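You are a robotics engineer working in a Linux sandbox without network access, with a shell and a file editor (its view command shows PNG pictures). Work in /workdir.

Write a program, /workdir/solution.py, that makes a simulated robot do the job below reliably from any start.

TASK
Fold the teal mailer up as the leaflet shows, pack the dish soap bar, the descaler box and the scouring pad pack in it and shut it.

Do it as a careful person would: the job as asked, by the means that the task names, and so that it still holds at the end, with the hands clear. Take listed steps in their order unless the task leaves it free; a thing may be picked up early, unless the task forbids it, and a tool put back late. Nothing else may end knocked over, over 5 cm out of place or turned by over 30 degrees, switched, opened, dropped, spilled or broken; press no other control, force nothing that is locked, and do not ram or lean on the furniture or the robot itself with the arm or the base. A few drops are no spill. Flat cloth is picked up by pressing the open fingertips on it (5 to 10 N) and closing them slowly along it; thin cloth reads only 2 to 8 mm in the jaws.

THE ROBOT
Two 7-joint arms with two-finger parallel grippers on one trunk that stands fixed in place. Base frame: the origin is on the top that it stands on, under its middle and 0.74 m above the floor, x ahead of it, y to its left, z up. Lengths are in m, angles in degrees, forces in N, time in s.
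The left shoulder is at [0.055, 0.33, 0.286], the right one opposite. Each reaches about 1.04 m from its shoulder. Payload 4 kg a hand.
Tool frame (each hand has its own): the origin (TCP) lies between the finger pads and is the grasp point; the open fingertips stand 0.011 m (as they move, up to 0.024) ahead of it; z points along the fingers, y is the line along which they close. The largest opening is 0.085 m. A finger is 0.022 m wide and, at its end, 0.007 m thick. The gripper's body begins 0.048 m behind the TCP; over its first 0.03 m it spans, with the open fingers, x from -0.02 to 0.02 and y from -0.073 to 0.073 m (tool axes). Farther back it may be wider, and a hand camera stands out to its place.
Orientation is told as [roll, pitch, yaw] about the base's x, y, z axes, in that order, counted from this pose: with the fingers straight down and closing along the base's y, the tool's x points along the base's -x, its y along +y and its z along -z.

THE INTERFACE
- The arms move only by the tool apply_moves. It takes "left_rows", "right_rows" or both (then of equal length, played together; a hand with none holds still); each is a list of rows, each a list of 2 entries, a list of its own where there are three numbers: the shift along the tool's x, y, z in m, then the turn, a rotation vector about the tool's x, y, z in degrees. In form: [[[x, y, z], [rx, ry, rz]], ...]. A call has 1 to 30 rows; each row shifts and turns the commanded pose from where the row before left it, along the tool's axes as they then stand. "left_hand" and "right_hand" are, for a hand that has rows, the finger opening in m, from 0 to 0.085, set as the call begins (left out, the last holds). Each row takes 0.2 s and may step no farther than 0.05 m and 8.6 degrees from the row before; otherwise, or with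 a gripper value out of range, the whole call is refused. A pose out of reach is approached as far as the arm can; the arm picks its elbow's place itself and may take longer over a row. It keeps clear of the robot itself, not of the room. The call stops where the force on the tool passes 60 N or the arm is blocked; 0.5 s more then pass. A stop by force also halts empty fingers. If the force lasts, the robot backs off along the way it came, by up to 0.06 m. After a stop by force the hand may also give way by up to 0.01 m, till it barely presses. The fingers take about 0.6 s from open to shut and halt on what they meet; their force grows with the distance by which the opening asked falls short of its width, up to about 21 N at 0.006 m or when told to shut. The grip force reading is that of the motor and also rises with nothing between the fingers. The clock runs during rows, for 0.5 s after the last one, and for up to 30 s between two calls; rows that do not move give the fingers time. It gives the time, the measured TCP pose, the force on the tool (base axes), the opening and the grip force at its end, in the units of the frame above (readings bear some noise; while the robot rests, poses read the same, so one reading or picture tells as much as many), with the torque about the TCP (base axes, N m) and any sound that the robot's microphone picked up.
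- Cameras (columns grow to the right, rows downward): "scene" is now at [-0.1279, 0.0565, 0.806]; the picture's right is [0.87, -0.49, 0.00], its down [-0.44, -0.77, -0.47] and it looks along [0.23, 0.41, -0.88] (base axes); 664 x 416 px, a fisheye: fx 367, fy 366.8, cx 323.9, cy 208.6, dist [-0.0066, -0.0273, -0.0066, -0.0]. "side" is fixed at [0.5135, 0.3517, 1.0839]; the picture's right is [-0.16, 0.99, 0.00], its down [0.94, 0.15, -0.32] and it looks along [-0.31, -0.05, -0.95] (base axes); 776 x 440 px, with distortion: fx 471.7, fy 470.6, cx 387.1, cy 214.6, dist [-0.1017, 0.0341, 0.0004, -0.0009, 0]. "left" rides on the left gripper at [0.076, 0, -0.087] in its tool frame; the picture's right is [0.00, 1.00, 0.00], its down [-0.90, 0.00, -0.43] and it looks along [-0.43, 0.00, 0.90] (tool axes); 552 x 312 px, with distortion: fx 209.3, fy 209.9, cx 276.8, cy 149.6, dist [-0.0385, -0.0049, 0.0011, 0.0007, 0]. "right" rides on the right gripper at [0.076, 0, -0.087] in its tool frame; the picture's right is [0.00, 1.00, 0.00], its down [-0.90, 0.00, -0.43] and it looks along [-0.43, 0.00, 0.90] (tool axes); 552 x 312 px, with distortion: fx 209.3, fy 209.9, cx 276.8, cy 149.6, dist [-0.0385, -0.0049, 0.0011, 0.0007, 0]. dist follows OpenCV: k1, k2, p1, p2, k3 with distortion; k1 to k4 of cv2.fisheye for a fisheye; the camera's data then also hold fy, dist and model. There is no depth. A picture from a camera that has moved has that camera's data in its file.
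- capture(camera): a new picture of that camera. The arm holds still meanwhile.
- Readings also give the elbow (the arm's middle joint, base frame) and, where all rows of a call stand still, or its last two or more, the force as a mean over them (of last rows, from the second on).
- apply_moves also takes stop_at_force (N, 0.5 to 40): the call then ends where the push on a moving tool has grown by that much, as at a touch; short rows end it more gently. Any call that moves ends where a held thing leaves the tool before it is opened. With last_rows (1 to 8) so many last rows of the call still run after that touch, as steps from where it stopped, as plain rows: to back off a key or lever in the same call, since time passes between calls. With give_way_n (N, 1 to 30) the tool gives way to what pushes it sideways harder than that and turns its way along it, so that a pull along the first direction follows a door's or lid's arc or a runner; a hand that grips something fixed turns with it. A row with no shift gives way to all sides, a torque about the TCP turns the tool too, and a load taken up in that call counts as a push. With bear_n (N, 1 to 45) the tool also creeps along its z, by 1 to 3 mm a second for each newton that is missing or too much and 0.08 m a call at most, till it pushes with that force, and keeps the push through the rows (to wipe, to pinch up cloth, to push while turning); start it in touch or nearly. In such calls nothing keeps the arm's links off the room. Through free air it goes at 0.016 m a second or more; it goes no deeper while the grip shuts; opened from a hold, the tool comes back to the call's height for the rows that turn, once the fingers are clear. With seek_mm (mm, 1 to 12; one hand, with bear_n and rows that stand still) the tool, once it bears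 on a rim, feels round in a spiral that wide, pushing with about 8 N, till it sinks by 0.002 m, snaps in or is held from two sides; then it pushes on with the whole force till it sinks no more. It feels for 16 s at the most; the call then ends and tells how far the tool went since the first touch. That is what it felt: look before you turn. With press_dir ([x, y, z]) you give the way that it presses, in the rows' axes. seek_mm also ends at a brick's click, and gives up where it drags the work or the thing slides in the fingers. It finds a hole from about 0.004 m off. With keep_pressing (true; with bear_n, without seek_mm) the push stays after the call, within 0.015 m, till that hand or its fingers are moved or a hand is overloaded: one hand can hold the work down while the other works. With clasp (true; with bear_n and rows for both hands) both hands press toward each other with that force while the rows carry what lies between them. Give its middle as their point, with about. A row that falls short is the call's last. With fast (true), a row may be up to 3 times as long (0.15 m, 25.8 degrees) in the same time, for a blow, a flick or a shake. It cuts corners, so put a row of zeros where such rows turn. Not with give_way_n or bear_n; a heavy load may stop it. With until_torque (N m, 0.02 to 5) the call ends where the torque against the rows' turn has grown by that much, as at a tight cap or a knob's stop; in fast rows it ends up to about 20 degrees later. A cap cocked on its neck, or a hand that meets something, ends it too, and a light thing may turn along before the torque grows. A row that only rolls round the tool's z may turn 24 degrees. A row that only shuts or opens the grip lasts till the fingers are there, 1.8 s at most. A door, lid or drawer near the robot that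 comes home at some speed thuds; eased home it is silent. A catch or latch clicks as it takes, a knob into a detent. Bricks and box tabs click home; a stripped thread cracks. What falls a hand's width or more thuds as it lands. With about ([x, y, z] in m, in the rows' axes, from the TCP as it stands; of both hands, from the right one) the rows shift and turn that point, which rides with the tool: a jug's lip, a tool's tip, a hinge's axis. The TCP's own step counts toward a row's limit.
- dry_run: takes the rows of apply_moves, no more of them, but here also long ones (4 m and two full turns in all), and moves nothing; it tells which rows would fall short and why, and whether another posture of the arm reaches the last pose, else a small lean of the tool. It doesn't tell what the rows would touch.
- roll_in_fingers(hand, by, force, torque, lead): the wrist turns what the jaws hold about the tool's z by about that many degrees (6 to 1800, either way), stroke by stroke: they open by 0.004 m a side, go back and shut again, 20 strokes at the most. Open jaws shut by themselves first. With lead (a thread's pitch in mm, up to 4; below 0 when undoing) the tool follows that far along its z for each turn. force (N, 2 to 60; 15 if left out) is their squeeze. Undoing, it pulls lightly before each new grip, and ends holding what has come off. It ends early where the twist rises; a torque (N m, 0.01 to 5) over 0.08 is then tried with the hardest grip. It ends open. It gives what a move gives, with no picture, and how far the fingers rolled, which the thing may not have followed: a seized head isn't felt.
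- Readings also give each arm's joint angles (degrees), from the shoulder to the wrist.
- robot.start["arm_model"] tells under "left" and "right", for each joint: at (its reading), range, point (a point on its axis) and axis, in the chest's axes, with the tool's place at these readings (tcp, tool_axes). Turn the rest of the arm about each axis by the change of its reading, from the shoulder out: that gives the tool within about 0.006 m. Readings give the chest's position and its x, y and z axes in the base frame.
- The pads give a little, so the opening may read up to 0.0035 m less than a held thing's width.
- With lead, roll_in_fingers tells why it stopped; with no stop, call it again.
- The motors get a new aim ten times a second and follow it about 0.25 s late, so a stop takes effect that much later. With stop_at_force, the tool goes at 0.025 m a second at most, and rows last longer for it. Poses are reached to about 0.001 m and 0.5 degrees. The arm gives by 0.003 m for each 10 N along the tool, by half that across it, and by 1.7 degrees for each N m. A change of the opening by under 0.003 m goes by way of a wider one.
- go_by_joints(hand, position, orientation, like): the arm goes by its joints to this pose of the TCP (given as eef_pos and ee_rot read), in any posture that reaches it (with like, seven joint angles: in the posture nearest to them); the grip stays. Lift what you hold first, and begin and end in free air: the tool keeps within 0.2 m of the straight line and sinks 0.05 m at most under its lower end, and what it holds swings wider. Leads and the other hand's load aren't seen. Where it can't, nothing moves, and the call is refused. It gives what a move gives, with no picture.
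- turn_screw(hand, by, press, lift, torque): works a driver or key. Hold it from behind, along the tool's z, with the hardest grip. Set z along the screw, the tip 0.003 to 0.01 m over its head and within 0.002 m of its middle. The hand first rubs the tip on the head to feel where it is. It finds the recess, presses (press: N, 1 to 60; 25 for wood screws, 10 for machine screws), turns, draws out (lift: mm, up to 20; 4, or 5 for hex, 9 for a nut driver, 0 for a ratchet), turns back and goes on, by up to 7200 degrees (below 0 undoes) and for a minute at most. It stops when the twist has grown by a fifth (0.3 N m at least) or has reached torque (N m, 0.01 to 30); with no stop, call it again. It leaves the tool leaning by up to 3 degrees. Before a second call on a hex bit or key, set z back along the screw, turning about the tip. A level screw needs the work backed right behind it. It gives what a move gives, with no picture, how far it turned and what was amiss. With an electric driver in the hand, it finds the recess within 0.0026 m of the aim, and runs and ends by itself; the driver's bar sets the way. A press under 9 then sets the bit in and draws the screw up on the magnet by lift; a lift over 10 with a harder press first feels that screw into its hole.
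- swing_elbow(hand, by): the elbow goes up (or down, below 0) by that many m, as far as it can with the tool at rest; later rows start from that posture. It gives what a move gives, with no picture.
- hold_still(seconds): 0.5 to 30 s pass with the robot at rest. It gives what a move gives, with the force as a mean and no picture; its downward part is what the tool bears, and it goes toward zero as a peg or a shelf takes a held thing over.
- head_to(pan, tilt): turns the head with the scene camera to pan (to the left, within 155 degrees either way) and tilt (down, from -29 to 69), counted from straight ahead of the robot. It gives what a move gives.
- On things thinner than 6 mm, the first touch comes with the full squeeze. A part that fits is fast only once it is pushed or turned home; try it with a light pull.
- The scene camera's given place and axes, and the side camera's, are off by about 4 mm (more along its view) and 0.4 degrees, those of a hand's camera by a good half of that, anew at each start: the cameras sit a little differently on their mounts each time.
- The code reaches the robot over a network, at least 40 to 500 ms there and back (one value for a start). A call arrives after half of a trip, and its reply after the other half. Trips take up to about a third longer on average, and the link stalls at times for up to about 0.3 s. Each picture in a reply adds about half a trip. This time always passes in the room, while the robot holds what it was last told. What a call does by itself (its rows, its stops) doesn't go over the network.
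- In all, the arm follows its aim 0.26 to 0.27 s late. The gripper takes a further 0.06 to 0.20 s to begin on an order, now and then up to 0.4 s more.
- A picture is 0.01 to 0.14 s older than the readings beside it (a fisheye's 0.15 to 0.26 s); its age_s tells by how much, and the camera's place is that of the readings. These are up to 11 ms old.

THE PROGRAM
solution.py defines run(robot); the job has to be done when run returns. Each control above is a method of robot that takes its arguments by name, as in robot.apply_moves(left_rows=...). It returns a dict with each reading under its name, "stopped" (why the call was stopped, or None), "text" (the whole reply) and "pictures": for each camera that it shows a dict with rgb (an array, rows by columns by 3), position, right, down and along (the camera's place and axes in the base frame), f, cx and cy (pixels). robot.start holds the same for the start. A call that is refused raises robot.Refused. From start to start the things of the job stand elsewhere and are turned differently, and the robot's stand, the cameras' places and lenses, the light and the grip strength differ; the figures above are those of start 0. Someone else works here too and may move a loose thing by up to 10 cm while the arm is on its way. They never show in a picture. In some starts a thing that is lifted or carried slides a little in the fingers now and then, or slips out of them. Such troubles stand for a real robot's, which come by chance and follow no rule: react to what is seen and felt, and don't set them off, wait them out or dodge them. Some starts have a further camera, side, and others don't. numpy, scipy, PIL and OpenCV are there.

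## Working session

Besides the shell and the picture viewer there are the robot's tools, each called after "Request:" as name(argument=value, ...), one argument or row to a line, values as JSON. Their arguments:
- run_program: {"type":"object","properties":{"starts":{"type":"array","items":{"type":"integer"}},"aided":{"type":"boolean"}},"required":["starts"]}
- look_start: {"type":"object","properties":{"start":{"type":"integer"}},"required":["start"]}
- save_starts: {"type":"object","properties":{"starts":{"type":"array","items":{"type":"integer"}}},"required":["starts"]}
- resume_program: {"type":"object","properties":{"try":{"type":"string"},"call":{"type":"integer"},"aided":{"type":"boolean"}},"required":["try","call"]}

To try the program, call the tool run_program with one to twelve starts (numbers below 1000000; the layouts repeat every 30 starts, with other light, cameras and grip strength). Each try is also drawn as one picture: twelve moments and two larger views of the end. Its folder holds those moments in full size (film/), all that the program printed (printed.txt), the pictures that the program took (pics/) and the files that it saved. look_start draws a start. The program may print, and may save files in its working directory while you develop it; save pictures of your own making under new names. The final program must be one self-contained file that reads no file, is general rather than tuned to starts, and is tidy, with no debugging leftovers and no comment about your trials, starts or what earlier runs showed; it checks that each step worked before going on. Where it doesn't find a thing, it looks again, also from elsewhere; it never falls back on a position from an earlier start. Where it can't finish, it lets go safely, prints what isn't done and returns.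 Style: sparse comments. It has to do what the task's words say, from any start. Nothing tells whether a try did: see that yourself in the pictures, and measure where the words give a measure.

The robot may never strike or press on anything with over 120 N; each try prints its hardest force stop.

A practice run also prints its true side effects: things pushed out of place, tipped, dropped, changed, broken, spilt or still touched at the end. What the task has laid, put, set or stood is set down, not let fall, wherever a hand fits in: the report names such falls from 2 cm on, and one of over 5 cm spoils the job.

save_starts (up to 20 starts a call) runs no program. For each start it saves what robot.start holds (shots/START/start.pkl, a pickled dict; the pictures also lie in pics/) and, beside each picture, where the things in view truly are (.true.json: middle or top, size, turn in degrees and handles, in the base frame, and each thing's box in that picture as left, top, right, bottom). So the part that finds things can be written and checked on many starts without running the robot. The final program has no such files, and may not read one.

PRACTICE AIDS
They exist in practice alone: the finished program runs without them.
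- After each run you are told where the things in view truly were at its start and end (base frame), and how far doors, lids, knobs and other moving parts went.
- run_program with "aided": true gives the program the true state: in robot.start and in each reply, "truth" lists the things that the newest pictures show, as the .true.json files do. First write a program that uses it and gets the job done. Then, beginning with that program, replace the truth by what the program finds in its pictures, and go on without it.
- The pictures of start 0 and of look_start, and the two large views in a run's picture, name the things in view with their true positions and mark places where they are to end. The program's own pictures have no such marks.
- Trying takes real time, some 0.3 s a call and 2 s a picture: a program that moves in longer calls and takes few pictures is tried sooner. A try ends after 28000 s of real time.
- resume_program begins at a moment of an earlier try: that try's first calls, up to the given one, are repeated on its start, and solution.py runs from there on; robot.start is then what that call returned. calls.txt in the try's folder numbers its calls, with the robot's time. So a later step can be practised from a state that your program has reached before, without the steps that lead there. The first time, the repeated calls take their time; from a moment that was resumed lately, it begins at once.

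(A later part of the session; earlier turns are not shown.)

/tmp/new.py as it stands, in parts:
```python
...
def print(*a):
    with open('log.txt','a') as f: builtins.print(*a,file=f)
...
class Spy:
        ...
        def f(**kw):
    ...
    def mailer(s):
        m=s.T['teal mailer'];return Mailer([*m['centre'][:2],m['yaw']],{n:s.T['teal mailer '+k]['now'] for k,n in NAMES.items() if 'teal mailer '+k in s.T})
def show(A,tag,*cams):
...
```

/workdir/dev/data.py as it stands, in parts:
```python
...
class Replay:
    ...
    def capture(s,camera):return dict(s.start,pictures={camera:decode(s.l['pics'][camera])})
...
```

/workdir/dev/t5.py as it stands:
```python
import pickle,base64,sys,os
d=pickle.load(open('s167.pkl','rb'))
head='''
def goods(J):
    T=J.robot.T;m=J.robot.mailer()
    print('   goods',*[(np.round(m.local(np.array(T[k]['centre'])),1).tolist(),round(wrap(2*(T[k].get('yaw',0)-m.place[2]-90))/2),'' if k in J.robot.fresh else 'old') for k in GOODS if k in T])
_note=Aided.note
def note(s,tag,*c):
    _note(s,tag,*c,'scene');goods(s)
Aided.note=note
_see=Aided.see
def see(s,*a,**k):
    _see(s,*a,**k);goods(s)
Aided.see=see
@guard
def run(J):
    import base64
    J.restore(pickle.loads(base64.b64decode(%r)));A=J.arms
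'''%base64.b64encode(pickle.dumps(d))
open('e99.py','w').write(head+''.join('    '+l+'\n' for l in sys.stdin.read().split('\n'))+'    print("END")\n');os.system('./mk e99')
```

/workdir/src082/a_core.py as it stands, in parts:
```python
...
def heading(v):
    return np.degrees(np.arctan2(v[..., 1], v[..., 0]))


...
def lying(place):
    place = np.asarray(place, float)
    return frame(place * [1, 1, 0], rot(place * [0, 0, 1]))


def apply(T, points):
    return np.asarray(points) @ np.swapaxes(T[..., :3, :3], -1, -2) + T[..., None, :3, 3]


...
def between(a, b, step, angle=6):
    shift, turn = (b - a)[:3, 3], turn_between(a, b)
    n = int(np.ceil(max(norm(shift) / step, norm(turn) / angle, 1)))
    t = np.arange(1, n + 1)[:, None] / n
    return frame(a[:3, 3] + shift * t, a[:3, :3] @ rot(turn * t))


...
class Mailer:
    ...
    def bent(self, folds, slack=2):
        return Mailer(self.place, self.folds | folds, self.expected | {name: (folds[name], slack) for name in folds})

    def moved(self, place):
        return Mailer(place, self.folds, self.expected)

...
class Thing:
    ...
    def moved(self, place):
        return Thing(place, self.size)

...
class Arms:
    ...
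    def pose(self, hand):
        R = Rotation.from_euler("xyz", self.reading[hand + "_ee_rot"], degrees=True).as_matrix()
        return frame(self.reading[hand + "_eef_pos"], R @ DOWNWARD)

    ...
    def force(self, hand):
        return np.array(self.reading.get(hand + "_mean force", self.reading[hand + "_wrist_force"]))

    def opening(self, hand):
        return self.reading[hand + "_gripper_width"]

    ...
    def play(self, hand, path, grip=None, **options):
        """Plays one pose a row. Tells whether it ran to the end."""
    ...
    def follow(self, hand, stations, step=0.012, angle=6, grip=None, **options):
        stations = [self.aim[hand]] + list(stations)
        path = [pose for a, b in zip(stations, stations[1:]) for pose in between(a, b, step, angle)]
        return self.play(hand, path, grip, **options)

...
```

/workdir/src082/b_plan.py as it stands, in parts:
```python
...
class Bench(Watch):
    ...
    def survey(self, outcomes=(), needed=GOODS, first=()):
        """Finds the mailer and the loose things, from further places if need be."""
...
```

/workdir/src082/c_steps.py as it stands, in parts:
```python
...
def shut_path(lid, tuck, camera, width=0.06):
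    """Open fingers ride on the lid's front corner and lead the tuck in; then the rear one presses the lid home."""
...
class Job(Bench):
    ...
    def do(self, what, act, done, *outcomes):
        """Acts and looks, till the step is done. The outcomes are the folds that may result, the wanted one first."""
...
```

```bash
cd /workdir; d=$(ls -d runs/* | tail -1); echo $d; cut -c1-300 $d/log.txt; python3 - <<'E'
import cv2,glob,numpy as np
F=sorted(glob.glob('/workdir/runs/085*/pics/*_[lr]*.png'))+sorted(glob.glob('/workdir/runs/084*/pics/*_[lr]*.png'))
I=[cv2.resize(np.uint8(255*(cv2.imread(f)/255)**.6),(828,468)) for f in F];cv2.imwrite('a.png',np.vstack([np.hstack(I[:2]),np.hstack(I[2:4])]))
E
grep -h -A2 "^led" runs/07[3-9]*/log.txt | grep -v "^--" | sed -E 's/ #[0-9]+ t[0-9]+//; s/ M-?[0-9]+,-?[0-9]+,-?[0-9]+//' | awk '{printf "%s | ",$0; if($1=="pressed")print ""}' | cut -c1-210 | tail -22
```

```text
runs/085_start167
now #3 t1329 L-0.1,-0.1,-0.0 R-0.9,0.6,2.3 M306,-198,-144 fr=90 ba=87 li=62 tu=111 w+=94 s+=90 t+=84 i+=95 w-=93 s-=90 t-=84 i-=96
   goods ([3.1, 7.6, 12.0], 1, '') ([2.9, 4.0, 28.0], 0, 'old') ([-0.7, 4.2, 44.0], 1, '')
{'ba': 87.1, 'fr': 90.3, 'li': 61.9, 'tu': 110.8, 'fe+': 0.0, 'be+': 0.0, 'w+': 94.0, 's+': 89.6, 't+': 84.3, 'i+': 95.1, 'fe-': 0.0, 'be-': 0.0, 'w-': 93.2, 's-': 89.6, 't-': 83.8, 'i-': 95.6} [   0.306   -0.198 -144.   ]
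left [[0.503, -0.8643, 0.0035], [-0.4565, -0.2691, -0.848], [0.7339, 0.425, -0.5299], [-0.0095, -0.0752, 0.0427]] 0.0001
right [[-1.0, -0.0017, 0.0], [-0.0017, 0.9796, 0.2011], [-0.0004, 0.2011, -0.9796], [0.026, -0.013, 0.1085]] 0.0613
END
led L0.2,-0.1,-0.0 R0.5,1.3,2.4 li=55 tu=115 i+=94 | turned L0.2,-0.5,-0.3 R-1.4,1.9,11.9 li=50 tu=106 | pressed 0.1026 L-0.2,0.1,-0.1 R-2.5,2.3,12.5 fr=83 li=55 tu=103 | 
led L0.0,0.0,0.0 R0.6,1.0,2.1 li=53 tu=116 | turned L-0.1,-0.2,-0.1 R0.3,3.2,15.4 li=46 tu=105 | pressed 0.0883 L-0.1,-0.1,0.1 R-2.4,0.1,13.9 li=65 tu=108 | 
led L-0.1,-0.2,0.1 R0.2,1.1,2.3 li=56 tu=114 | turned L-0.1,0.2,-0.1 R1.0,0.3,4.3 tilt2 tu=102 | pressed 0.0524 L0.0,0.1,0.0 R2.4,0.7,6.9 tilt15 li=92 tu=88 | 
led L-0.2,0.0,-0.0 R-0.0,0.0,0.3 li=60 tu=106 | turned L-0.5,0.9,0.7 R0.5,-0.2,2.2 li=66 tu=102 | pressed 0.0517 L-0.0,0.1,0.1 R2.5,1.0,7.2 tilt17 li=92 tu=88 | 
led L0.0,0.4,1.8 R0.1,0.0,0.0  | turned L-0.3,0.3,2.0 R0.1,0.2,0.3  | pressed 0.0481 L2.8,0.3,7.2 R0.1,0.0,0.0 tilt19 li=92 tu=88 | 
led L0.1,0.0,-0.2 R-1.9,-0.5,2.4 li=63 tu=106 | turned L0.4,0.3,0.0 R0.6,1.9,2.3 ba=88 li=66 | pressed 0.0617 L0.0,0.1,0.1 R-0.8,3.3,9.2 ba=91 li=92 tu=88 | 
led L0.1,0.1,0.2 R-2.4,0.8,15.8 ba=89 li=53 tu=107 |    >> stopped in row 6 (right hand): the held thing left the tool; the commanded pose is now the measured one |    REFUSED apply_moves row 1 steps farther th
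led L0.1,0.0,0.1 R-0.1,-1.5,1.9 ba=87 li=62 tu=110 | turned L0.0,0.1,0.3 R-2.4,1.5,2.7 tu=105 | pressed 0.0614 L-0.1,-0.0,-0.1 R-0.6,2.0,9.7 ba=91 li=92 tu=88 | 
led L0.0,0.1,0.0 R-0.7,-1.1,2.5 ba=86 li=62 tu=111 t+=78 | turned L-0.9,-0.5,-0.1 R0.6,0.7,3.2 ba=88 tu=105 | pressed 0.0617 L-0.2,0.1,0.1 R-1.0,2.3,9.4 ba=90 li=92 tu=87 | 
led L-0.1,-0.9,2.7 R0.1,0.0,-0.1 li=62 tu=107 | turned L0.6,1.3,0.1 R-0.1,0.0,0.7 ba=90 li=64 | pressed 0.0724 L1.7,4.3,12.1 R-0.0,-1.0,-0.2 li=92 tu=87 | 
led L-0.0,-0.0,0.0 R-0.1,0.5,1.6 li=64 tu=106 | turned L0.6,-1.0,0.3 R-0.6,-0.6,2.4 ba=89 | pressed 0.0592 L-0.2,-1.5,-0.3 R0.8,4.0,8.6 ba=91 li=92 tu=88 | 
led L-0.6,0.1,3.0 R-0.0,0.2,0.1 li=65 tu=108 | turned L0.2,1.0,0.8 R-0.1,-0.4,-0.8 ba=89 tu=106 | pressed 0.0710 L-2.2,4.6,12.2 R0.1,-1.1,-0.3 ba=91 li=92 tu=88 | 
led L0.1,-0.1,0.0 R-1.4,-0.6,2.0 ba=86 li=63 tu=107 | turned L0.7,-1.1,1.1 R0.7,1.9,3.1 li=61 | pressed 0.0705 L-0.1,-1.5,-0.3 R0.3,5.0,12.0 ba=91 li=92 tu=88 | 
led L-0.3,-0.0,0.2 R0.1,-0.6,1.8 li=67 tu=102 | turned L-0.3,-0.7,0.6 R-0.6,0.3,1.2 tu=104 | pressed 0.0661 L0.0,-1.4,-0.3 R0.4,4.9,10.6 ba=91 li=92 tu=88 | 
led L-0.3,-0.9,3.1 R-0.0,0.0,-0.0 li=64 tu=108 | turned L0.7,0.8,1.1 R-0.6,-1.4,-0.3 ba=89 tu=106 | pressed 0.0720 L-2.6,4.2,12.1 R0.1,-1.1,-0.3 li=92 tu=87 | 
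led L0.0,-0.1,0.1 R0.2,-0.4,2.9 ba=88 li=61 tu=111 | turned L0.5,-0.9,0.1 R1.4,1.7,2.2 ba=90 tu=108 | pressed 0.0712 L0.0,-1.5,-0.1 R0.2,4.9,12.3 li=92 tu=88 | 
led L0.2,-0.7,1.4 R0.2,-0.1,-0.0 li=65 tu=107 | turned L-1.2,1.5,4.3 R-0.9,-1.3,0.3 ba=89 li=63 | pressed 0.0589 L-0.9,3.7,8.8 R0.2,-1.4,0.0 ba=91 li=92 tu=88 | 
led L-1.4,-0.2,2.9 R-0.2,-0.1,-0.1 li=64 tu=106 | turned L0.3,0.3,0.6 R-0.0,-0.2,0.0 ba=89 | pressed 0.0700 L-2.2,5.0,11.9 R-0.0,-1.2,0.1 ba=91 li=92 tu=88 | 
led L0.0,-0.1,0.1 R-1.4,-1.3,2.3 li=63 tu=109 | turned L-0.3,-2.2,-0.8 R1.5,1.5,2.6 ba=90 | pressed 0.0705 L-0.0,-2.0,-0.4 R1.6,5.0,11.9 li=92 tu=88 | 
led L0.1,0.2,-0.2 R-1.1,-1.6,2.8 li=63 tu=107 | turned L0.2,-1.3,0.1 R0.8,1.0,1.8 ba=90 | pressed 0.0720 L0.1,-0.7,-0.3 R1.5,4.2,12.4 li=92 tu=87 | 
led L-0.7,-0.5,3.1 R0.0,0.2,-0.0 li=63 tu=106 | turned L-0.1,1.0,1.3 R0.1,-1.1,0.2 ba=89 | pressed 0.0718 L-1.7,4.4,12.2 R-0.1,-1.0,-0.2 ba=91 li=92 tu=88 | 
led L-0.3,-0.1,2.7 R-0.2,0.0,-0.1 li=65 tu=108 | turned L-0.3,0.3,0.5 R0.5,-0.8,0.6 ba=89 tu=106 | pressed 0.0722 L-1.5,4.4,12.4 R-0.1,-1.1,-0.2 li=92 tu=87 | 
```

View /workdir/a.png

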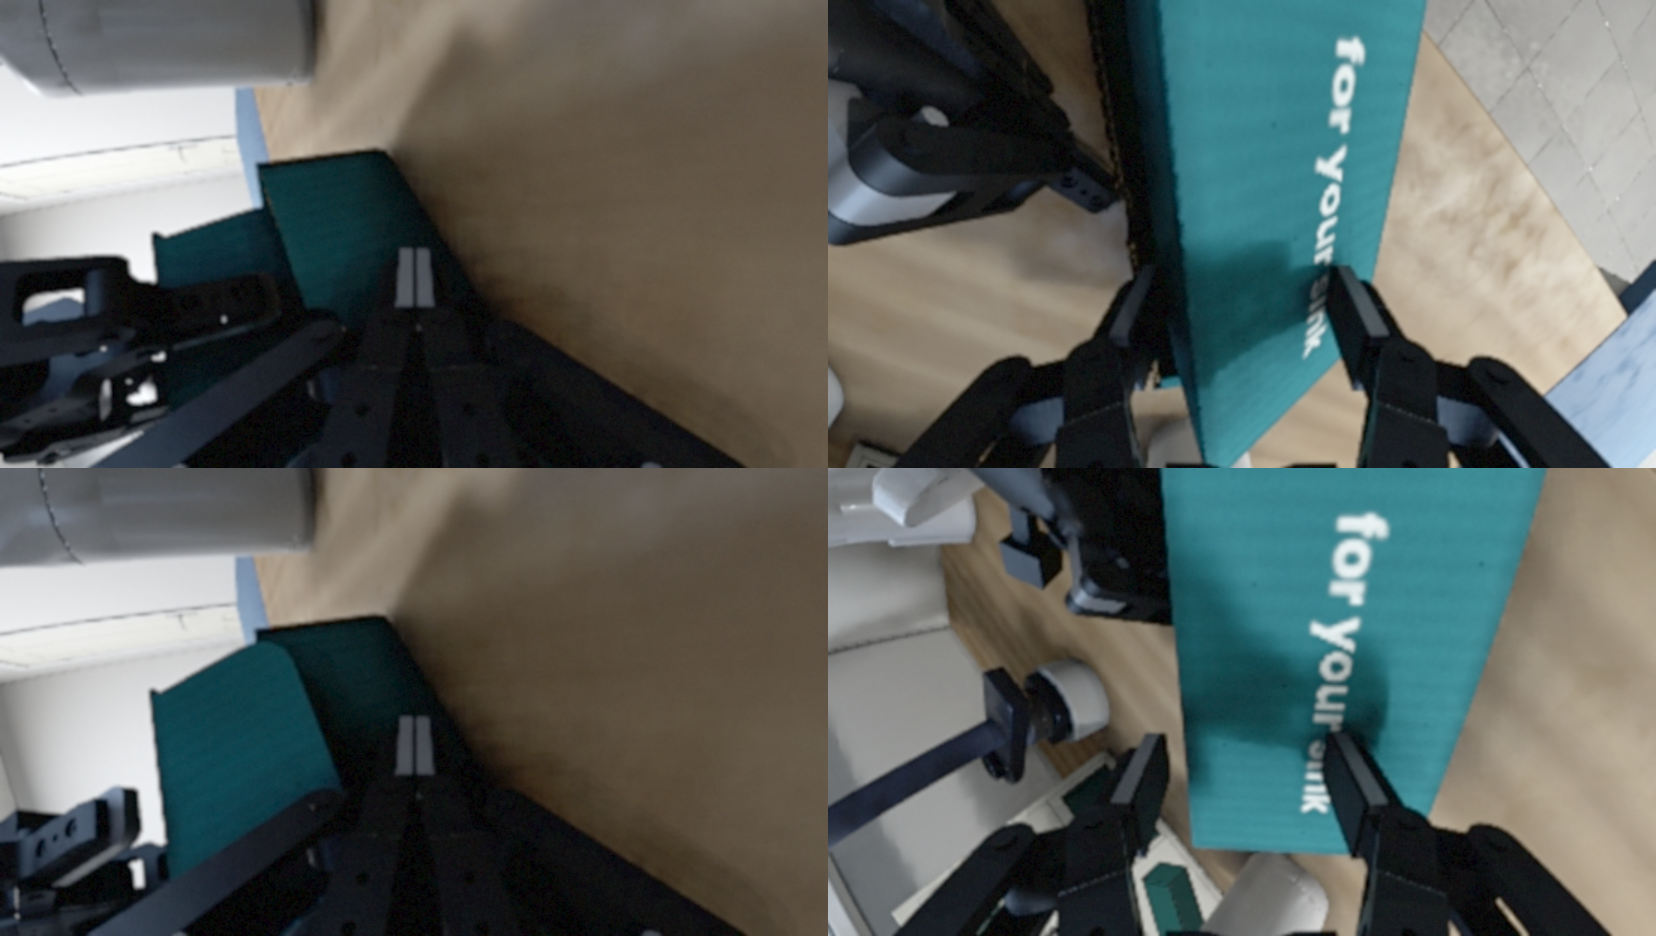

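```bash
cd /workdir/dev; grep -n "def follow" -B22 -A22 ../src/a_core.py; grep -n "def reach" -B12 -A22 ../src/b_plan.py; grep -n "^def hand_at" -A10 ../src/a_core.py; grep -n "^def " ../src/a_core.py | tr '\n' ' '
```

```text
373-            except self.robot.Refused as refusal:
374-                raise Trouble(str(refusal)) from None
375-            self.clicks += self.reading["text"].count("click")
376-            options.pop(hand + "_hand", None)
377-            stopped, pose = self.reading["stopped"], self.pose(hand)
378-            off = max(norm((pose - part[-1])[:3, 3]), 0.002 * norm(turn_between(pose, part[-1])))
379-            short = off > 0.012 and "out of reach" in self.reading["text"]
380-            adrift = off > 0.0045 and norm(self.force(hand)) < 3
381-            self.aim[hand] = pose if stopped or short or adrift or "bear_n" in options else part[-1]
382-            if not stopped:
383-                if short:
384-                    self.barred.append((hand, pose))
385-                    raise FellShort(f"the {hand} arm fell short of its aim")
386-                path = path[30:]
387-            elif "left the tool" in stopped and not holding:
388-                path = path[norm((part - pose)[:, :3, 3]).argmin() + 1:]
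389-            elif "as much as was asked" in stopped:
390-                return False
391-            else:
392-                raise Trouble(stopped)
393-        return True
394-
395:    def follow(self, hand, stations, step=0.012, angle=6, grip=None, **options):
396-        stations = [self.aim[hand]] + list(stations)
397-        path = [pose for a, b in zip(stations, stations[1:]) for pose in between(a, b, step, angle)]
398-        return self.play(hand, path, grip, **options)
399-
400-    def shift(self, hand, by, step=0.012, **options):
401-        return self.follow(hand, [frame(by) @ self.aim[hand]], step, **options)
402-
403-    def back_off(self, hand, distance):
404-        self.shift(hand, -distance * self.aim[hand][:3, 2], 0.02)
405-
406-    def wait(self, hand, rows=4, grip=None, **options):
407-        self.play(hand, [self.aim[hand]] * rows, grip, **options)
408-
409-    def feel(self, hand, by, force=3, step=0.001):
410-        """Tells whether the hand touched something on this way."""
411-        return not self.shift(hand, by, step, stop_at_force=force)
412-
413-    def swing(self, hand, joints, pose=None, splits=2):
414-        """Goes by the joints; a refused leg is halved, and at last followed in rows."""
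415-        pose = forward(hand, joints)[0] if pose is None else pose
416-        angles = Rotation.from_matrix(pose[:3, :3] @ DOWNWARD).as_euler("xyz", degrees=True)
417-        try:
194-            felt = felt.shifted(felt.local(self.mailer.at(0, 0, 0))[0], 0)
195-            if felt.distance(self.mailer.place) < 0.02:
196-                self.mailer = felt
197-            if norm((self.mailer.frame - pose)[:3, 3]) > 0.012:
198-                self.hold = np.linalg.inv(self.mailer.frame) @ self.arms.pose(self.holder)
199-
200-    def confirm(self):
201-        expected = self.mailer
202-        self.see()
203-        if self.mailer.distance(expected.place) > 0.03:
204-            raise Trouble("the mailer is not where it was")
205-
206:    def reach(self, hand, path, grip=0):
207-        """Brings a hand to the start of a path in the mailer's frame."""
208-        self.come(hand, self.mailer.frame @ path, grip)
209-        self.confirm()
210-        self.arms.approach(hand, self.mailer.frame @ path[0], grip)
211-
212-    def trace(self, hand, path, *pace, **options):
213-        return self.arms.follow(hand, self.mailer.frame @ path, *pace, **options)
214-
215-    def release(self, hand):
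216-        arms = self.arms
217-        if arms.holds(hand):
218-            if arms.opening(hand) > 0.03:
219-                self.manages(arms.feel, hand, -arms.aim[hand][2, 3] * UP, 3, 0.004)
220-            arms.ease(hand)
221-            arms.wait(hand, 3, np.clip(arms.opening(hand) + 0.015, 0.04, 0.085))
222-            arms.back_off(hand, 0.062)
223-        arms.leave(hand, self.obstacles())
224-
225-    def let_go(self):
226-        hand, self.holder, self.hold = self.holder, None, None
227-        if hand:
228-            self.release(hand)
91:def hand_at(point, lean=(0, 0), camera=0, by=(0, 0, TIP)):
92-    """The pose with the tool's point `by` on a point (mm), the wrist leaning so and the camera on that side."""
93-    lean = np.asarray(lean, float)
94-    R = rot(vec(-lean[..., 1], lean[..., 0], 0)) @ rot(vec(0, 0, np.add(camera, 180))) @ DOWNWARD
95-    return frame(np.asarray(point) / 1000 - R @ by, R)
96-
97-
98-def poke(point, normal, lean, camera):
99-    """The pose in which the shut fingertips touch a face with this outward normal."""
100-    pose = hand_at(point, lean, camera)
101-    return frame(normal * (np.abs(normal @ pose[:3, :2]) @ [0.011, 0.0065])) @ pose
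30:def sin(a): 34:def cos(a): 38:def wrap(a): 42:def heading(v): 46:def norm(v): 50:def unit(v): 55:def vec(*parts): 59:def rot(vector): 64:def frame(origin, axes=np.eye(3)): 71:def lying(place): 76:def apply(T, points): 80:def turn_between(a, b): 84:def between(a, b, step, angle=6): 91:def hand_at(point, lean=(0, 0), camera=0, by=(0, 0, TIP)): 98:def poke(point, normal, lean, camera): 104:def other(hand): 111:def blank(): 138:def scatter(outline, step=18): 148:def rim(corners): 241:def clearance(centres, spheres): 249:def gaps_to_points(centres, points): 253:def clearance_to_points(centres, points, first=0): 257:def posture(hand, path): 280:def arm_centres(hand, pose, elbow): 288:def forward(hand, joints): 298:def arm_at(hand, joints): 302:def own_room(hand, centres): 314:def arm_shape(hand, path): 324:def as_spheres(centres): 
```

```bash
cd /workdir/dev; python3 t5.py <<'E'
show(A,'now','scene');m=J.robot.mailer();h='right';A.asked[h]=.06
lead,press=shut_path(-55,70,180);F=A.pose(h)@np.linalg.inv(lead[-1]);print(np.round(np.linalg.inv(m.frame)@F,4)[:3])
st=[A.aim[h],*(F@press[:3])]
for p in [pose for a,b in zip(st,st[1:]) for pose in between(a,b,.004,4)]:
    A.play(h,[p]);J.robot.capture(camera='scene');m=J.robot.mailer();P=np.linalg.inv(m.frame)@A.pose(h)
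    print([m.folds[k] for k in('front','back','lid','tuck')],np.round(m.axes.T@A.force(h),1),np.round(m.axes.T@A.force('left'),1),np.round(1e3*apply(P,[[0,.031,.019],[0,-.031,.019]])[:,1:],1).tolist(),A.opening(h),round(heading(P[1:3,1])),m.place)
E
```

```text
(no output)
```

Request:
resume_program(
  try="082_start167",
  call=769,
  aided=true,
)

```text
start 167: the program ran to its end; ended at 1342 s after 27 calls; force stops 0; side effects: sink parcel front is still touched; sink parcel lid is still touched; picture: runs/086_start167/film.png
truly, at the start (base frame, m): teal mailer middle [0.307, -0.368, 0.002], turned 79.0 degrees; dish soap bar middle [0.266, 0.182, 0.009], turned -126.0 degrees; teal mailer inside top [0.303, -0.367, 0.003], turned 79.0 degrees; descaler box middle [0.149, 0.18, 0.008], turned -142.0 degrees; scouring pad pack middle [0.121, -0.036, 0.008], turned -91.0 degrees; teal mailer left front ear middle [0.372, -0.495, 0.002], turned to -0.0 degrees (shut 90.0, open 0.0); teal mailer left inner wall middle [0.268, -0.573, 0.002], turned to 0.0 degrees (shut 90.0, open 0.0); teal mailer left wall top middle [0.276, -0.535, 0.002], turned to 0.0 degrees (shut 90.0, open 0.0); teal mailer left outer wall middle [0.283, -0.496, 0.002], turned to -0.0 degrees (shut 90.0, open 0.0); union nut middle [0.36, 0.07, 0.013], turned 92.0 degrees; teal mailer front wall middle [0.395, -0.384, 0.002], turned to -0.0 degrees (shut 90.0, open 0.0); teal mailer right inner wall middle [0.346, -0.163, 0.002], turned to 0.0 degrees (shut 90.0, open 0.0); teal mailer left back ear middle [0.2, -0.463, 0.002], turned to 0.0 degrees (shut 90.0, open 0.0); teal mailer right wall top middle [0.339, -0.201, 0.002], turned to 0.0 degrees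 (shut 90.0, open 0.0); teal mailer right front ear middle [0.415, -0.273, 0.002], turned to -0.0 degrees (shut 90.0, open 0.0); teal mailer right outer wall middle [0.332, -0.24, 0.002], turned to -0.0 degrees (shut 90.0, open 0.0)
truly, at the end (base frame, m): teal mailer middle [0.305, -0.198, 0.002], turned -144.0 degrees; teal mailer front wall middle [0.274, -0.155, 0.038], turned to 90.3 degrees (shut 90.0, open 0.0); teal mailer lid middle [0.308, -0.203, 0.098], turned to 61.0 degrees (shut 90.0, open 0.0); teal mailer tuck flap middle [0.279, -0.162, 0.09], turned to 108.8 degrees (shut 90.0, open 0.0); teal mailer right lid wing middle [0.236, -0.24, 0.074], turned to 94.0 degrees (shut 90.0, open 0.0); teal mailer right wall top middle [0.231, -0.25, 0.075], turned to 84.3 degrees (shut 90.0, open 0.0); teal mailer left lid wing middle [0.367, -0.146, 0.074], turned to 93.2 degrees (shut 90.0, open 0.0); teal mailer left inner wall middle [0.375, -0.147, 0.039], turned to 95.6 degrees (shut 90.0, open 0.0); teal mailer back wall middle [0.335, -0.24, 0.038], turned to 91.1 degrees (shut 90.0, open 0.0); teal mailer left outer wall middle [0.381, -0.143, 0.038], turned to 89.7 degrees (shut 90.0, open 0.0); teal mailer left wall top middle [0.378, -0.145, 0.075], turned to 83.8 degrees (shut 90.0, open 0.0); teal mailer right outer wall middle [0.229, -0.252, 0.038], turned to 89.7 degrees (shut 90.0, open 0.0); union nut middle [0.36, 0.07, 0.013], turned 92.0 degrees; mailer leaflet middle [-0.152, -0.271, 0.133], turned 87.0 degrees
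truly, parts that move: teal mailer left front ear turns from 90 (shut) to 0 (open) degrees: -0 at the start, -0 to 89.5 on the way, 89.5 at the end; teal mailer left inner wall turns from 90 (shut) to 0 (open) degrees: 0 at the start, 0 to 95.6 on the way, 95.6 at the end; teal mailer left wall top turns from 90 (shut) to 0 (open) degrees: 0 at the start, 0 to 83.8 on the way, 83.8 at the end; teal mailer left outer wall turns from 90 (shut) to 0 (open) degrees: -0 at the start, -0 to 89.7 on the way, 89.7 at the end; teal mailer front wall turns from 90 (shut) to 0 (open) degrees: -0 at the start, -0 to 90.3 on the way, 90.3 at the end; teal mailer right inner wall turns from 90 (shut) to 0 (open) degrees: 0 at the start, 0 to 95.1 on the way, 95.1 at the end; teal mailer left back ear turns from 90 (shut) to 0 (open) degrees: 0 at the start, 0 to 0 on the way, 0 at the end; teal mailer right wall top turns from 90 (shut) to 0 (open) degrees: 0 at the start, 0 to 84.3 on the way, 84.3 at the end
```

```bash
cd /workdir; d=$(ls -d runs/* | tail -1); echo $d; cut -c1-300 $d/log.txt
```

```text
runs/086_start167
now #1 t1329 L-0.1,-0.1,-0.0 R-0.9,0.6,2.3 M306,-198,-144 fr=90 ba=87 li=62 tu=111 w+=94 s+=90 t+=84 i+=95 fe-=90 w-=93 s-=90 t-=84 i-=96
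[[ 1.     -0.0017 -0.     -0.004 ]
 [ 0.0017  1.      0.0013  0.0011]
 [ 0.     -0.0013  1.     -0.0002]]
[90.3, 91.1, 63.1, 121.9] [1.2 1.8 5.5] [ 1.  -1.1  0.2] [[18.0, 95.2], [-43.4, 86.0]] 0.0519 9 [   0.306   -0.198 -144.   ]
[90.3, 91.1, 61.0, 108.8] [0.7 1.  1.5] [-0.  -0.2 -0.5] [[14.7, 94.6], [-47.1, 89.4]] 0.0601 5 [   0.306   -0.199 -144.   ]
[90.3, 91.1, 61.0, 108.8] [-0.4  0.9  1.7] [-1.1  0.3 -0.7] [[14.5, 94.8], [-47.4, 93.0]] 0.06 2 [   0.305   -0.198 -144.   ]
[90.3, 91.1, 60.9, 108.8] [0.1 2.  0.9] [-0.5 -1.2  0.3] [[12.8, 95.4], [-49.2, 97.0]] 0.0607 -1 [   0.305   -0.198 -144.   ]
[90.3, 91.1, 60.6, 108.9] [-0.2  1.1  0.1] [ 0.3 -2.   0.4] [[11.0, 97.1], [-50.8, 102.4]] 0.06 -5 [   0.305   -0.198 -144.   ]
[90.3, 91.1, 60.2, 109.0] [0.7 0.7 2.4] [ 0.2 -1.5 -1. ] [[9.6, 98.0], [-51.8, 106.6]] 0.0603 -8 [   0.305   -0.198 -144.   ]
[90.3, 91.1, 60.2, 109.0] [0.2 1.1 2.4] [ 0.1 -1.3  0. ] [[9.2, 98.1], [-51.5, 110.4]] 0.0599 -11 [   0.305   -0.198 -144.   ]
[90.3, 91.0, 60.1, 109.0] [1.1 0.  1.7] [-0.7 -0.8 -0.5] [[9.7, 98.0], [-50.2, 114.1]] 0.0599 -15 [   0.305   -0.198 -144.   ]
[90.3, 91.0, 60.2, 109.0] [-0.5  0.4  2.3] [-0.6 -1.2  0.6] [[10.4, 97.6], [-48.3, 117.4]] 0.0599 -19 [   0.305   -0.198 -144.   ]
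[90.3, 91.0, 60.3, 108.9] [0.1 0.7 3.6] [ 0.3 -1.1  0.5] [[10.2, 97.5], [-47.3, 120.9]] 0.0599 -22 [   0.305   -0.198 -144.   ]
[90.3, 91.1, 60.7, 108.8] [2.6 1.5 3.1] [-0.4 -0.8 -0.4] [[10.2, 97.6], [-45.6, 124.6]] 0.0599 -26 [   0.305   -0.198 -144.   ]
[90.3, 91.1, 61.0, 108.8] [0.  0.4 2.5] [-0.6 -0.8  0.2] [[10.1, 97.3], [-44.0, 127.5]] 0.0599 -29 [   0.305   -0.198 -144.   ]
[90.3, 91.1, 61.0, 108.8] [-0.3  2.1  2.8] [-0.  -1.6  0.2] [[9.4, 97.9], [-42.8, 131.5]] 0.0603 -33 [   0.305   -0.198 -144.   ]
END
```

```bash
cd /workdir/dev; sed -n '829,1100p' ../runs/082_start167/calls.txt | awk '{d=$2-t;t=$2; c=substr($4,1,1); if(c=="a")printf "%.1f ",d; else printf "%s",c}' | fold -w 200; echo; python3 t5.py <<'E'
J.mailer=J.mailer.moved(np.array([.305,-.197,215])).bent({'back':87,'lid':28,'tuck':74},8);J.worker='right'
O=[{"back": 86 + lid / 20, "lid": lid, "tuck": tuck} for lid, tuck in ((92, 87), (62, 106), (46, 62), (22, 74), (-55, 71))]
J.survey(O)
n=[0]
def done(f):
    n[0]+=1;return f['lid']>85 or n[0]>2
J.do("shutting the lid", J.shut, done, *O)
E
```

```text
1428.2 gggg1.0 ccc2.1 2.6 0.9 g1.0 ccc2.5 6.2 2.3 3.0 2.9 3.6 1.2 0.8 2.6 1.5 0.9 ggg1.0 c1.1 1.4 g1.0 ccc3.4 gggg1.0 ccc2.2 2.6 0.8 g1.0 ccc2.5 6.2 2.2 3.0 2.8 3.7 1.1 2.6 1.5 0.9 ggg1.0 c1.1 1.6 g1.
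0 ccc3.4 ggg1.0 ccc2.1 2.6 0.9 g1.0 ccc2.5 6.4 2.2 3.0 3.3 3.6 1.3 2.6 1.4 1.0 ggg1.0 c1.2 1.4 g1.0 ccc3.9 ggg1.0 ccc2.1 2.6 0.9 g1.0 ccc2.8 6.2 2.2 3.0 3.2 3.5 0.9 0.9 1.1 2.2 1.4 1.0 ggg1.0 c1.1 1.2
 g1.0 ccc5.3 ggg1.0 ccc2.1 2.6 0.9 g1.0 ccc2.6 6.2 2.2 3.1 3.4 4.4 0.8 2.6 1.5 0.9 ggg1.0 c1.2 1.4 g1.0 ccc5.0 ggg1.0 ccc2.4 2.6 0.9 g1.0 ccc2.5 6.4 2.2 3.0 3.0 3.6 1.3 2.6 1.5 0.9 ggg1.0 c1.3 1.4 g1.
0 ccc6.9 ggg1.1 ccc2.2 2.6 0.9 g1.0 ccc2.7 6.2 2.2 3.0 3.1 0.8 3.5 1.0 0.7 2.4 1.5 0.9 ggg1.0 c1.2 1.2 g1.0 cc
```

Request:
resume_program(
  try="082_start167",
  call=788,
  aided=true,
)

```text
start 167: the program ran to its end; ended at 1564 s after 136 calls; force stops 0; side effects: none; picture: runs/087_start167/film.png
truly, at the start (base frame, m): teal mailer middle [0.307, -0.368, 0.002], turned 79.0 degrees; dish soap bar middle [0.266, 0.182, 0.009], turned -126.0 degrees; teal mailer inside top [0.303, -0.367, 0.003], turned 79.0 degrees; descaler box middle [0.149, 0.18, 0.008], turned -142.0 degrees; scouring pad pack middle [0.121, -0.036, 0.008], turned -91.0 degrees; teal mailer left front ear middle [0.372, -0.495, 0.002], turned to -0.0 degrees (shut 90.0, open 0.0); teal mailer left inner wall middle [0.268, -0.573, 0.002], turned to 0.0 degrees (shut 90.0, open 0.0); teal mailer left wall top middle [0.276, -0.535, 0.002], turned to 0.0 degrees (shut 90.0, open 0.0); teal mailer left outer wall middle [0.283, -0.496, 0.002], turned to -0.0 degrees (shut 90.0, open 0.0); union nut middle [0.36, 0.07, 0.013], turned 92.0 degrees; teal mailer front wall middle [0.395, -0.384, 0.002], turned to -0.0 degrees (shut 90.0, open 0.0); teal mailer right inner wall middle [0.346, -0.163, 0.002], turned to 0.0 degrees (shut 90.0, open 0.0); teal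 mailer left back ear middle [0.2, -0.463, 0.002], turned to 0.0 degrees (shut 90.0, open 0.0); teal mailer right wall top middle [0.339, -0.201, 0.002], turned to 0.0 degrees (shut 90.0, open 0.0); teal mailer right front ear middle [0.415, -0.273, 0.002], turned to -0.0 degrees (shut 90.0, open 0.0); teal mailer right outer wall middle [0.332, -0.24, 0.002], turned to -0.0 degrees (shut 90.0, open 0.0)
truly, at the end (base frame, m): teal mailer middle [0.311, -0.21, 0.002], turned -153.0 degrees; dish soap bar middle [0.309, -0.216, 0.012], turned 118.0 degrees; descaler box middle [0.308, -0.212, 0.028], turned 117.0 degrees; scouring pad pack middle [0.311, -0.211, 0.044], turned 117.0 degrees; teal mailer tuck flap middle [0.296, -0.18, 0.153], turned to 74.5 degrees (shut 90.0, open 0.0); teal mailer lid middle [0.322, -0.232, 0.118], turned to 30.0 degrees (shut 90.0, open 0.0); teal mailer right lid wing middle [0.24, -0.248, 0.104], turned to 93.7 degrees (shut 90.0, open 0.0); teal mailer right wall top middle [0.23, -0.25, 0.075], turned to 84.2 degrees (shut 90.0, open 0.0); teal mailer left lid wing middle [0.384, -0.176, 0.104], turned to 93.0 degrees (shut 90.0, open 0.0); teal mailer right inner wall middle [0.233, -0.249, 0.039], turned to 95.2 degrees (shut 90.0, open 0.0); teal mailer right outer wall middle [0.227, -0.252, 0.038], turned to 89.7 degrees (shut 90.0, open 0.0); teal mailer back wall middle [0.334, -0.256, 0.038], turned to 91.0 degrees (shut 90.0, open 0.0); teal mailer left wall top middle [0.391, -0.17, 0.075], turned to 83.6 degrees (shut 90.0, open 0.0); teal mailer front wall middle [0.288, -0.164, 0.038], turned to 91.0 degrees (shut 90.0, open 0.0); teal mailer left inner wall middle [0.388, -0.171, 0.039], turned to 95.8 degrees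 (shut 90.0, open 0.0); teal mailer left outer wall middle [0.394, -0.168, 0.038], turned to 89.7 degrees (shut 90.0, open 0.0)
truly, parts that move: teal mailer left front ear turns from 90 (shut) to 0 (open) degrees: -0 at the start, -0 to -0 on the way, -0 at the end; teal mailer left inner wall turns from 90 (shut) to 0 (open) degrees: 0 at the start, 0 to 95.8 on the way, 95.8 at the end; teal mailer left wall top turns from 90 (shut) to 0 (open) degrees: 0 at the start, 0 to 83.8 on the way, 83.6 at the end; teal mailer left outer wall turns from 90 (shut) to 0 (open) degrees: -0 at the start, -0 to 89.7 on the way, 89.7 at the end; teal mailer front wall turns from 90 (shut) to 0 (open) degrees: -0 at the start, -0 to 91.1 on the way, 91 at the end; teal mailer right inner wall turns from 90 (shut) to 0 (open) degrees: 0 at the start, 0 to 95.2 on the way, 95.2 at the end; teal mailer left back ear turns from 90 (shut) to 0 (open) degrees: 0 at the start, 0 to 0 on the way, 0 at the end; teal mailer right wall top turns from 90 (shut) to 0 (open) degrees: 0 at the start, 0 to 84.3 on the way, 84.2 at the end
```

```bash
cd /workdir; d=$(ls -d runs/* | tail -1); echo $d; cut -c1-200 $d/log.txt; cat dev/rd.py
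```

```text
runs/087_start167
 see slr 0.04 {ba=92 li=23 tu=77} e0,-0,-0 #3 t1358 L-0.3,-0.1,0.0 R-0.1,-0.7,0.7 M305,-197,-146 fr=90 ba=91 li=25 tu=75 w+=94 s+=90 t+=84 i+=95 w-=93 s-=90 t-=84 i-=96
   goods ([3.1, 6.4, 12.0], 0, '') ([3.3, 1.4, 28.0], 0, '') ([0.3, 2.2, 44.0], 0, '')
== shutting the lid
set_up r 304 -197 214 [1] 0.028 (array([ -1., -79.,  43.]), array([-0.55, -0.65]), -40) 0.6 s
  see slr 0.03 e-1,1,-1 #15 t1377 L0.2,-0.1,0.1 R0.0,0.0,0.1 M305,-197,-146 
   goods ([3.1, 6.4, 12.0], 0, 'old') ([3.3, 1.4, 28.0], 0, 'old') ([0.3, 2.2, 44.0], 0, '')
  see slr 0.03 e-1,1,1 #23 t1386 L0.2,-0.4,-0.0 R-0.2,0.0,-0.3 M307,-200,-147 
   goods ([3.0, 2.8, 12.0], 1, 'old') ([3.4, -2.2, 28.0], 1, 'old') ([0.3, 2.2, 44.0], 0, '')
led #27 t1398 L0.1,-0.1,-0.0 R-0.1,1.3,1.2 M318,-213,-144 li=65 tu=88
   goods ([4.4, -14.3, 12.0], -2, 'old') ([4.5, -19.3, 28.0], -2, 'old') ([0.4, 2.2, 44.0], 0, '')
turned #29 t1401 L1.1,-0.1,-0.2 R-0.7,1.7,1.4 M313,-206,-147 tu=75
   goods ([4.8, -5.5, 12.0], 1, 'old') ([5.1, -10.5, 28.0], 1, 'old') ([0.3, 2.2, 44.0], 0, '')
pressed 0.0897 #32 t1408 L-0.1,-2.9,-5.7 R0.2,2.9,11.9 M307,-199,-148 li=67 tu=81
   goods ([3.5, 3.7, 12.0], 2, 'old') ([3.9, -1.3, 28.0], 2, 'old') ([0.2, 2.2, 44.0], 1, '')
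   >> stopped in row 1 (right hand): the held thing left the tool; the commanded pose is now the measured one
 see slr 0.04 {ba=92 li=25 tu=77} e1,-1,-0 #50 t1430 L0.1,0.1,-0.1 R-0.3,-0.2,0.2 M307,-199,-148 li=28 tu=75
   goods ([3.7, 5.9, 12.0], 1, '') ([3.3, 1.5, 28.0], 0, '') ([0.5, 0.8, 44.0], 0, '')
set_up r 306 -199 -148 [1] 0.027 (array([ -1., -79.,  43.]), array([-0.55, -0.65]), -40) 0.7 s
  see slr 0.04 e-0,1,-1 #60 t1445 L0.3,-0.2,0.1 R-0.2,0.1,0.2 M307,-199,-148 
   goods ([3.7, 5.9, 12.0], 1, 'old') ([3.3, 1.5, 28.0], 0, 'old') ([0.5, 0.8, 44.0], 0, '')
  see slr 0.04 e-1,1,-0 #68 t1455 L0.1,-0.2,0.2 R-0.1,-0.1,-0.1 M309,-203,-148 
   goods ([3.3, 1.5, 12.0], 1, 'old') ([2.9, -3.0, 28.0], 0, 'old') ([0.2, 2.2, 44.0], 0, '')
led #72 t1467 L-0.1,-0.0,0.0 R-0.1,0.5,1.2 M321,-216,-145 li=66 tu=87
   goods ([5.7, -16.2, 12.0], -2, 'old') ([5.1, -20.6, 28.0], -3, 'old') ([0.6, 0.8, 44.0], 1, '')
turned #74 t1470 L-0.0,-0.8,0.1 R-0.7,-0.3,2.3 M315,-209,-148 tu=75
   goods ([5.2, -6.8, 12.0], 1, 'old') ([4.8, -11.2, 28.0], 0, 'old') ([-0.3, 1.4, 44.0], 0, '')
pressed 0.0915 #77 t1476 L-0.4,-2.5,-4.7 R1.4,1.5,13.5 M308,-202,-151 tu=85
   goods ([2.8, 3.0, 12.0], 4, 'old') ([2.6, -1.5, 28.0], 3, 'old') ([-0.4, 1.4, 44.0], 0, '')
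   >> stopped in row 2 (right hand): the held thing left the tool; the commanded pose is now the measured one
 see slr 0.04 {ba=92 li=26 tu=77} e1,1,0 #94 t1498 L-0.2,-0.2,-0.0 R-0.1,-0.1,0.1 M309,-204,-151 li=28 tu=75
   goods ([3.4, 6.1, 12.0], 1, '') ([3.2, 1.7, 28.0], 0, '') ([-0.8, 2.7, 44.0], 0, '')
set_up r 309 -205 -151 [1] 0.026 (array([ -6., -75.,  43.]), array([-0.73, -0.42]), -60) 0.8 s
  see slr 0.04 e-1,2,-0 #103 t1511 L-0.1,-0.2,-0.0 R0.2,0.1,-0.2 M309,-204,-151 
   goods ([3.4, 6.1, 12.0], 1, 'old') ([3.2, 1.7, 28.0], 0, 'old') ([-0.8, 2.7, 44.0], 0, '')
  see slr 0.04 e-1,1,0 #111 t1521 L0.2,-0.0,-0.2 R0.1,0.3,-0.4 M312,-209,-151 
   goods ([3.6, 0.3, 12.0], 1, 'old') ([3.4, -4.2, 28.0], 0, 'old') ([-0.4, 1.4, 44.0], 0, '')
led #115 t1532 L-0.1,0.0,0.2 R-0.4,0.6,1.1 M322,-224,-148 li=66 tu=87
   goods ([4.1, -17.9, 12.0], -2, 'old') ([3.7, -22.4, 28.0], -3, 'old') ([-0.8, 0.5, 44.0], 0, '')
turned #117 t1536 L-0.1,-1.0,-1.8 R1.5,2.0,3.4 M318,-218,-151 tu=80
   goods ([4.5, -10.5, 12.0], 1, 'old') ([4.3, -15.0, 28.0], 0, 'old') ([1.0, 1.7, 44.0], 0, '')
pressed 0.0749 #120 t1543 L0.1,-2.6,-4.4 R-0.2,1.8,9.8 M310,-209,-153 li=69 tu=94
   goods ([1.8, 1.3, 12.0], 3, 'old') ([1.8, -3.1, 28.0], 2, 'old') ([-0.4, 1.3, 44.0], 0, '')
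   >> stopped in row 1 (right hand): the held thing left the tool; the commanded pose is now the measured one
 see slr 0.04 {ba=94 li=25 tu=78} e1,1,0 #136 t1563 L-0.2,-0.0,-0.0 R-0.1,0.0,-0.3 M311,-210,-153 li=30 tu=74
   goods ([4.5, 4.4, 12.0], 1, '') ([3.6, 0.4, 28.0], 0, '') ([0.5, 0.9, 44.0], 0, '')
END
# dev/rd.py START l|r a b : fingertip in the mailer frame (as of the nearest earlier look) for times a..b of the newest run of that start
import sys;sys.path.insert(0,'/workdir/dev');a=sys.argv[1:]
from data import *
d=sorted(glob.glob('/workdir/runs/*_start'+a[0]))[-1]
h={'l':'left','r':'right'}[a[1]];R=many(d+'/readings.pkl');L=[(l['views'][0]['reading']['time_s'],true(l) if l['truth'] else Mailer(*l['mailer'])) for l in many(d+'/looks.pkl')]
for r in R:
    if not float(a[2])<=r['time_s']<=float(a[3]):continue
    M=[m for t,m in L if t<=max(r['time_s'],L[0][0])][-1]
    Q=Rotation.from_euler('xyz',r[h+'_ee_rot'],degrees=True).as_matrix()@DOWNWARD
    print(round(r['time_s']),*np.round(M.local(r[h+'_eef_pos']+Q[:,2]*TIP),1),'| g',round(r[h+'_gripper_width']*1000,1),'F',*np.round(r[h+'_wrist_force']@M.axes,1),(r['stopped'] or '')[11:18])
```

```bash
cd /workdir/dev; python3 t5.py <<'E'
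show(A,'now','scene');m=J.robot.mailer();h='right';A.asked[h]=.06
lead,press=shut_path(-55,70,180);F=lying(np.array([*(A.pose(h)@np.linalg.inv(lead[-1]))[:2,3],-143.9]));A.aim[h]=F@lead[-1]
A.follow(h,F@press[:3],.004,4);print(A.reading['text'][:0],A.opening(h));show(A,'turned','scene')
E
```

```text
(no output)
```

Request:
resume_program(
  try="082_start167",
  call=769,
  aided=true,
)

```text
start 167: the program ran to its end; ended at 1332 s after 3 calls; force stops 0; side effects: sink parcel front is still touched; sink parcel lid is still touched; sink parcel flap is still touched; picture: runs/088_start167/film.png
truly, at the start (base frame, m): teal mailer middle [0.307, -0.368, 0.002], turned 79.0 degrees; dish soap bar middle [0.266, 0.182, 0.009], turned -126.0 degrees; teal mailer inside top [0.303, -0.367, 0.003], turned 79.0 degrees; descaler box middle [0.149, 0.18, 0.008], turned -142.0 degrees; scouring pad pack middle [0.121, -0.036, 0.008], turned -91.0 degrees; teal mailer left front ear middle [0.372, -0.495, 0.002], turned to -0.0 degrees (shut 90.0, open 0.0); teal mailer left inner wall middle [0.268, -0.573, 0.002], turned to 0.0 degrees (shut 90.0, open 0.0); teal mailer left wall top middle [0.276, -0.535, 0.002], turned to 0.0 degrees (shut 90.0, open 0.0); teal mailer left outer wall middle [0.283, -0.496, 0.002], turned to -0.0 degrees (shut 90.0, open 0.0); union nut middle [0.36, 0.07, 0.013], turned 92.0 degrees; teal mailer front wall middle [0.395, -0.384, 0.002], turned to -0.0 degrees (shut 90.0, open 0.0); teal mailer right inner wall middle [0.346, -0.163, 0.002], turned to 0.0 degrees (shut 90.0, open 0.0); teal mailer left back ear middle [0.2, -0.463, 0.002], turned to 0.0 degrees (shut 90.0, open 0.0); teal mailer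 right wall top middle [0.339, -0.201, 0.002], turned to 0.0 degrees (shut 90.0, open 0.0); teal mailer right front ear middle [0.415, -0.273, 0.002], turned to -0.0 degrees (shut 90.0, open 0.0); teal mailer right outer wall middle [0.332, -0.24, 0.002], turned to -0.0 degrees (shut 90.0, open 0.0)
truly, at the end (base frame, m): teal mailer middle [0.305, -0.197, 0.002], turned -145.0 degrees; teal mailer front wall middle [0.275, -0.154, 0.038], turned to 90.4 degrees (shut 90.0, open 0.0); teal mailer lid middle [0.309, -0.202, 0.1], turned to 59.2 degrees (shut 90.0, open 0.0); teal mailer tuck flap middle [0.275, -0.154, 0.096], turned to 91.4 degrees (shut 90.0, open 0.0); teal mailer right lid wing middle [0.236, -0.238, 0.076], turned to 94.0 degrees (shut 90.0, open 0.0); teal mailer right wall top middle [0.231, -0.249, 0.075], turned to 84.2 degrees (shut 90.0, open 0.0); teal mailer left lid wing middle [0.368, -0.146, 0.076], turned to 93.2 degrees (shut 90.0, open 0.0); teal mailer left inner wall middle [0.376, -0.147, 0.039], turned to 95.7 degrees (shut 90.0, open 0.0); teal mailer back wall middle [0.335, -0.239, 0.038], turned to 91.1 degrees (shut 90.0, open 0.0); teal mailer left outer wall middle [0.381, -0.143, 0.038], turned to 89.7 degrees (shut 90.0, open 0.0); teal mailer left wall top middle [0.379, -0.145, 0.075], turned to 83.7 degrees (shut 90.0, open 0.0); teal mailer right outer wall middle [0.229, -0.251, 0.038], turned to 89.7 degrees (shut 90.0, open 0.0); union nut middle [0.36, 0.07, 0.013], turned 92.0 degrees; mailer leaflet middle [-0.152, -0.271, 0.133], turned 87.0 degrees
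truly, parts that move: teal mailer left front ear turns from 90 (shut) to 0 (open) degrees: -0 at the start, -0 to 89.5 on the way, 89.5 at the end; teal mailer left inner wall turns from 90 (shut) to 0 (open) degrees: 0 at the start, 0 to 95.7 on the way, 95.7 at the end; teal mailer left wall top turns from 90 (shut) to 0 (open) degrees: 0 at the start, 0 to 83.8 on the way, 83.7 at the end; teal mailer left outer wall turns from 90 (shut) to 0 (open) degrees: -0 at the start, -0 to 89.7 on the way, 89.7 at the end; teal mailer front wall turns from 90 (shut) to 0 (open) degrees: -0 at the start, -0 to 90.4 on the way, 90.4 at the end; teal mailer right inner wall turns from 90 (shut) to 0 (open) degrees: 0 at the start, 0 to 95.2 on the way, 95.2 at the end; teal mailer left back ear turns from 90 (shut) to 0 (open) degrees: 0 at the start, 0 to 0 on the way, 0 at the end; teal mailer right wall top turns from 90 (shut) to 0 (open) degrees: 0 at the start, 0 to 84.3 on the way, 84.2 at the end
```

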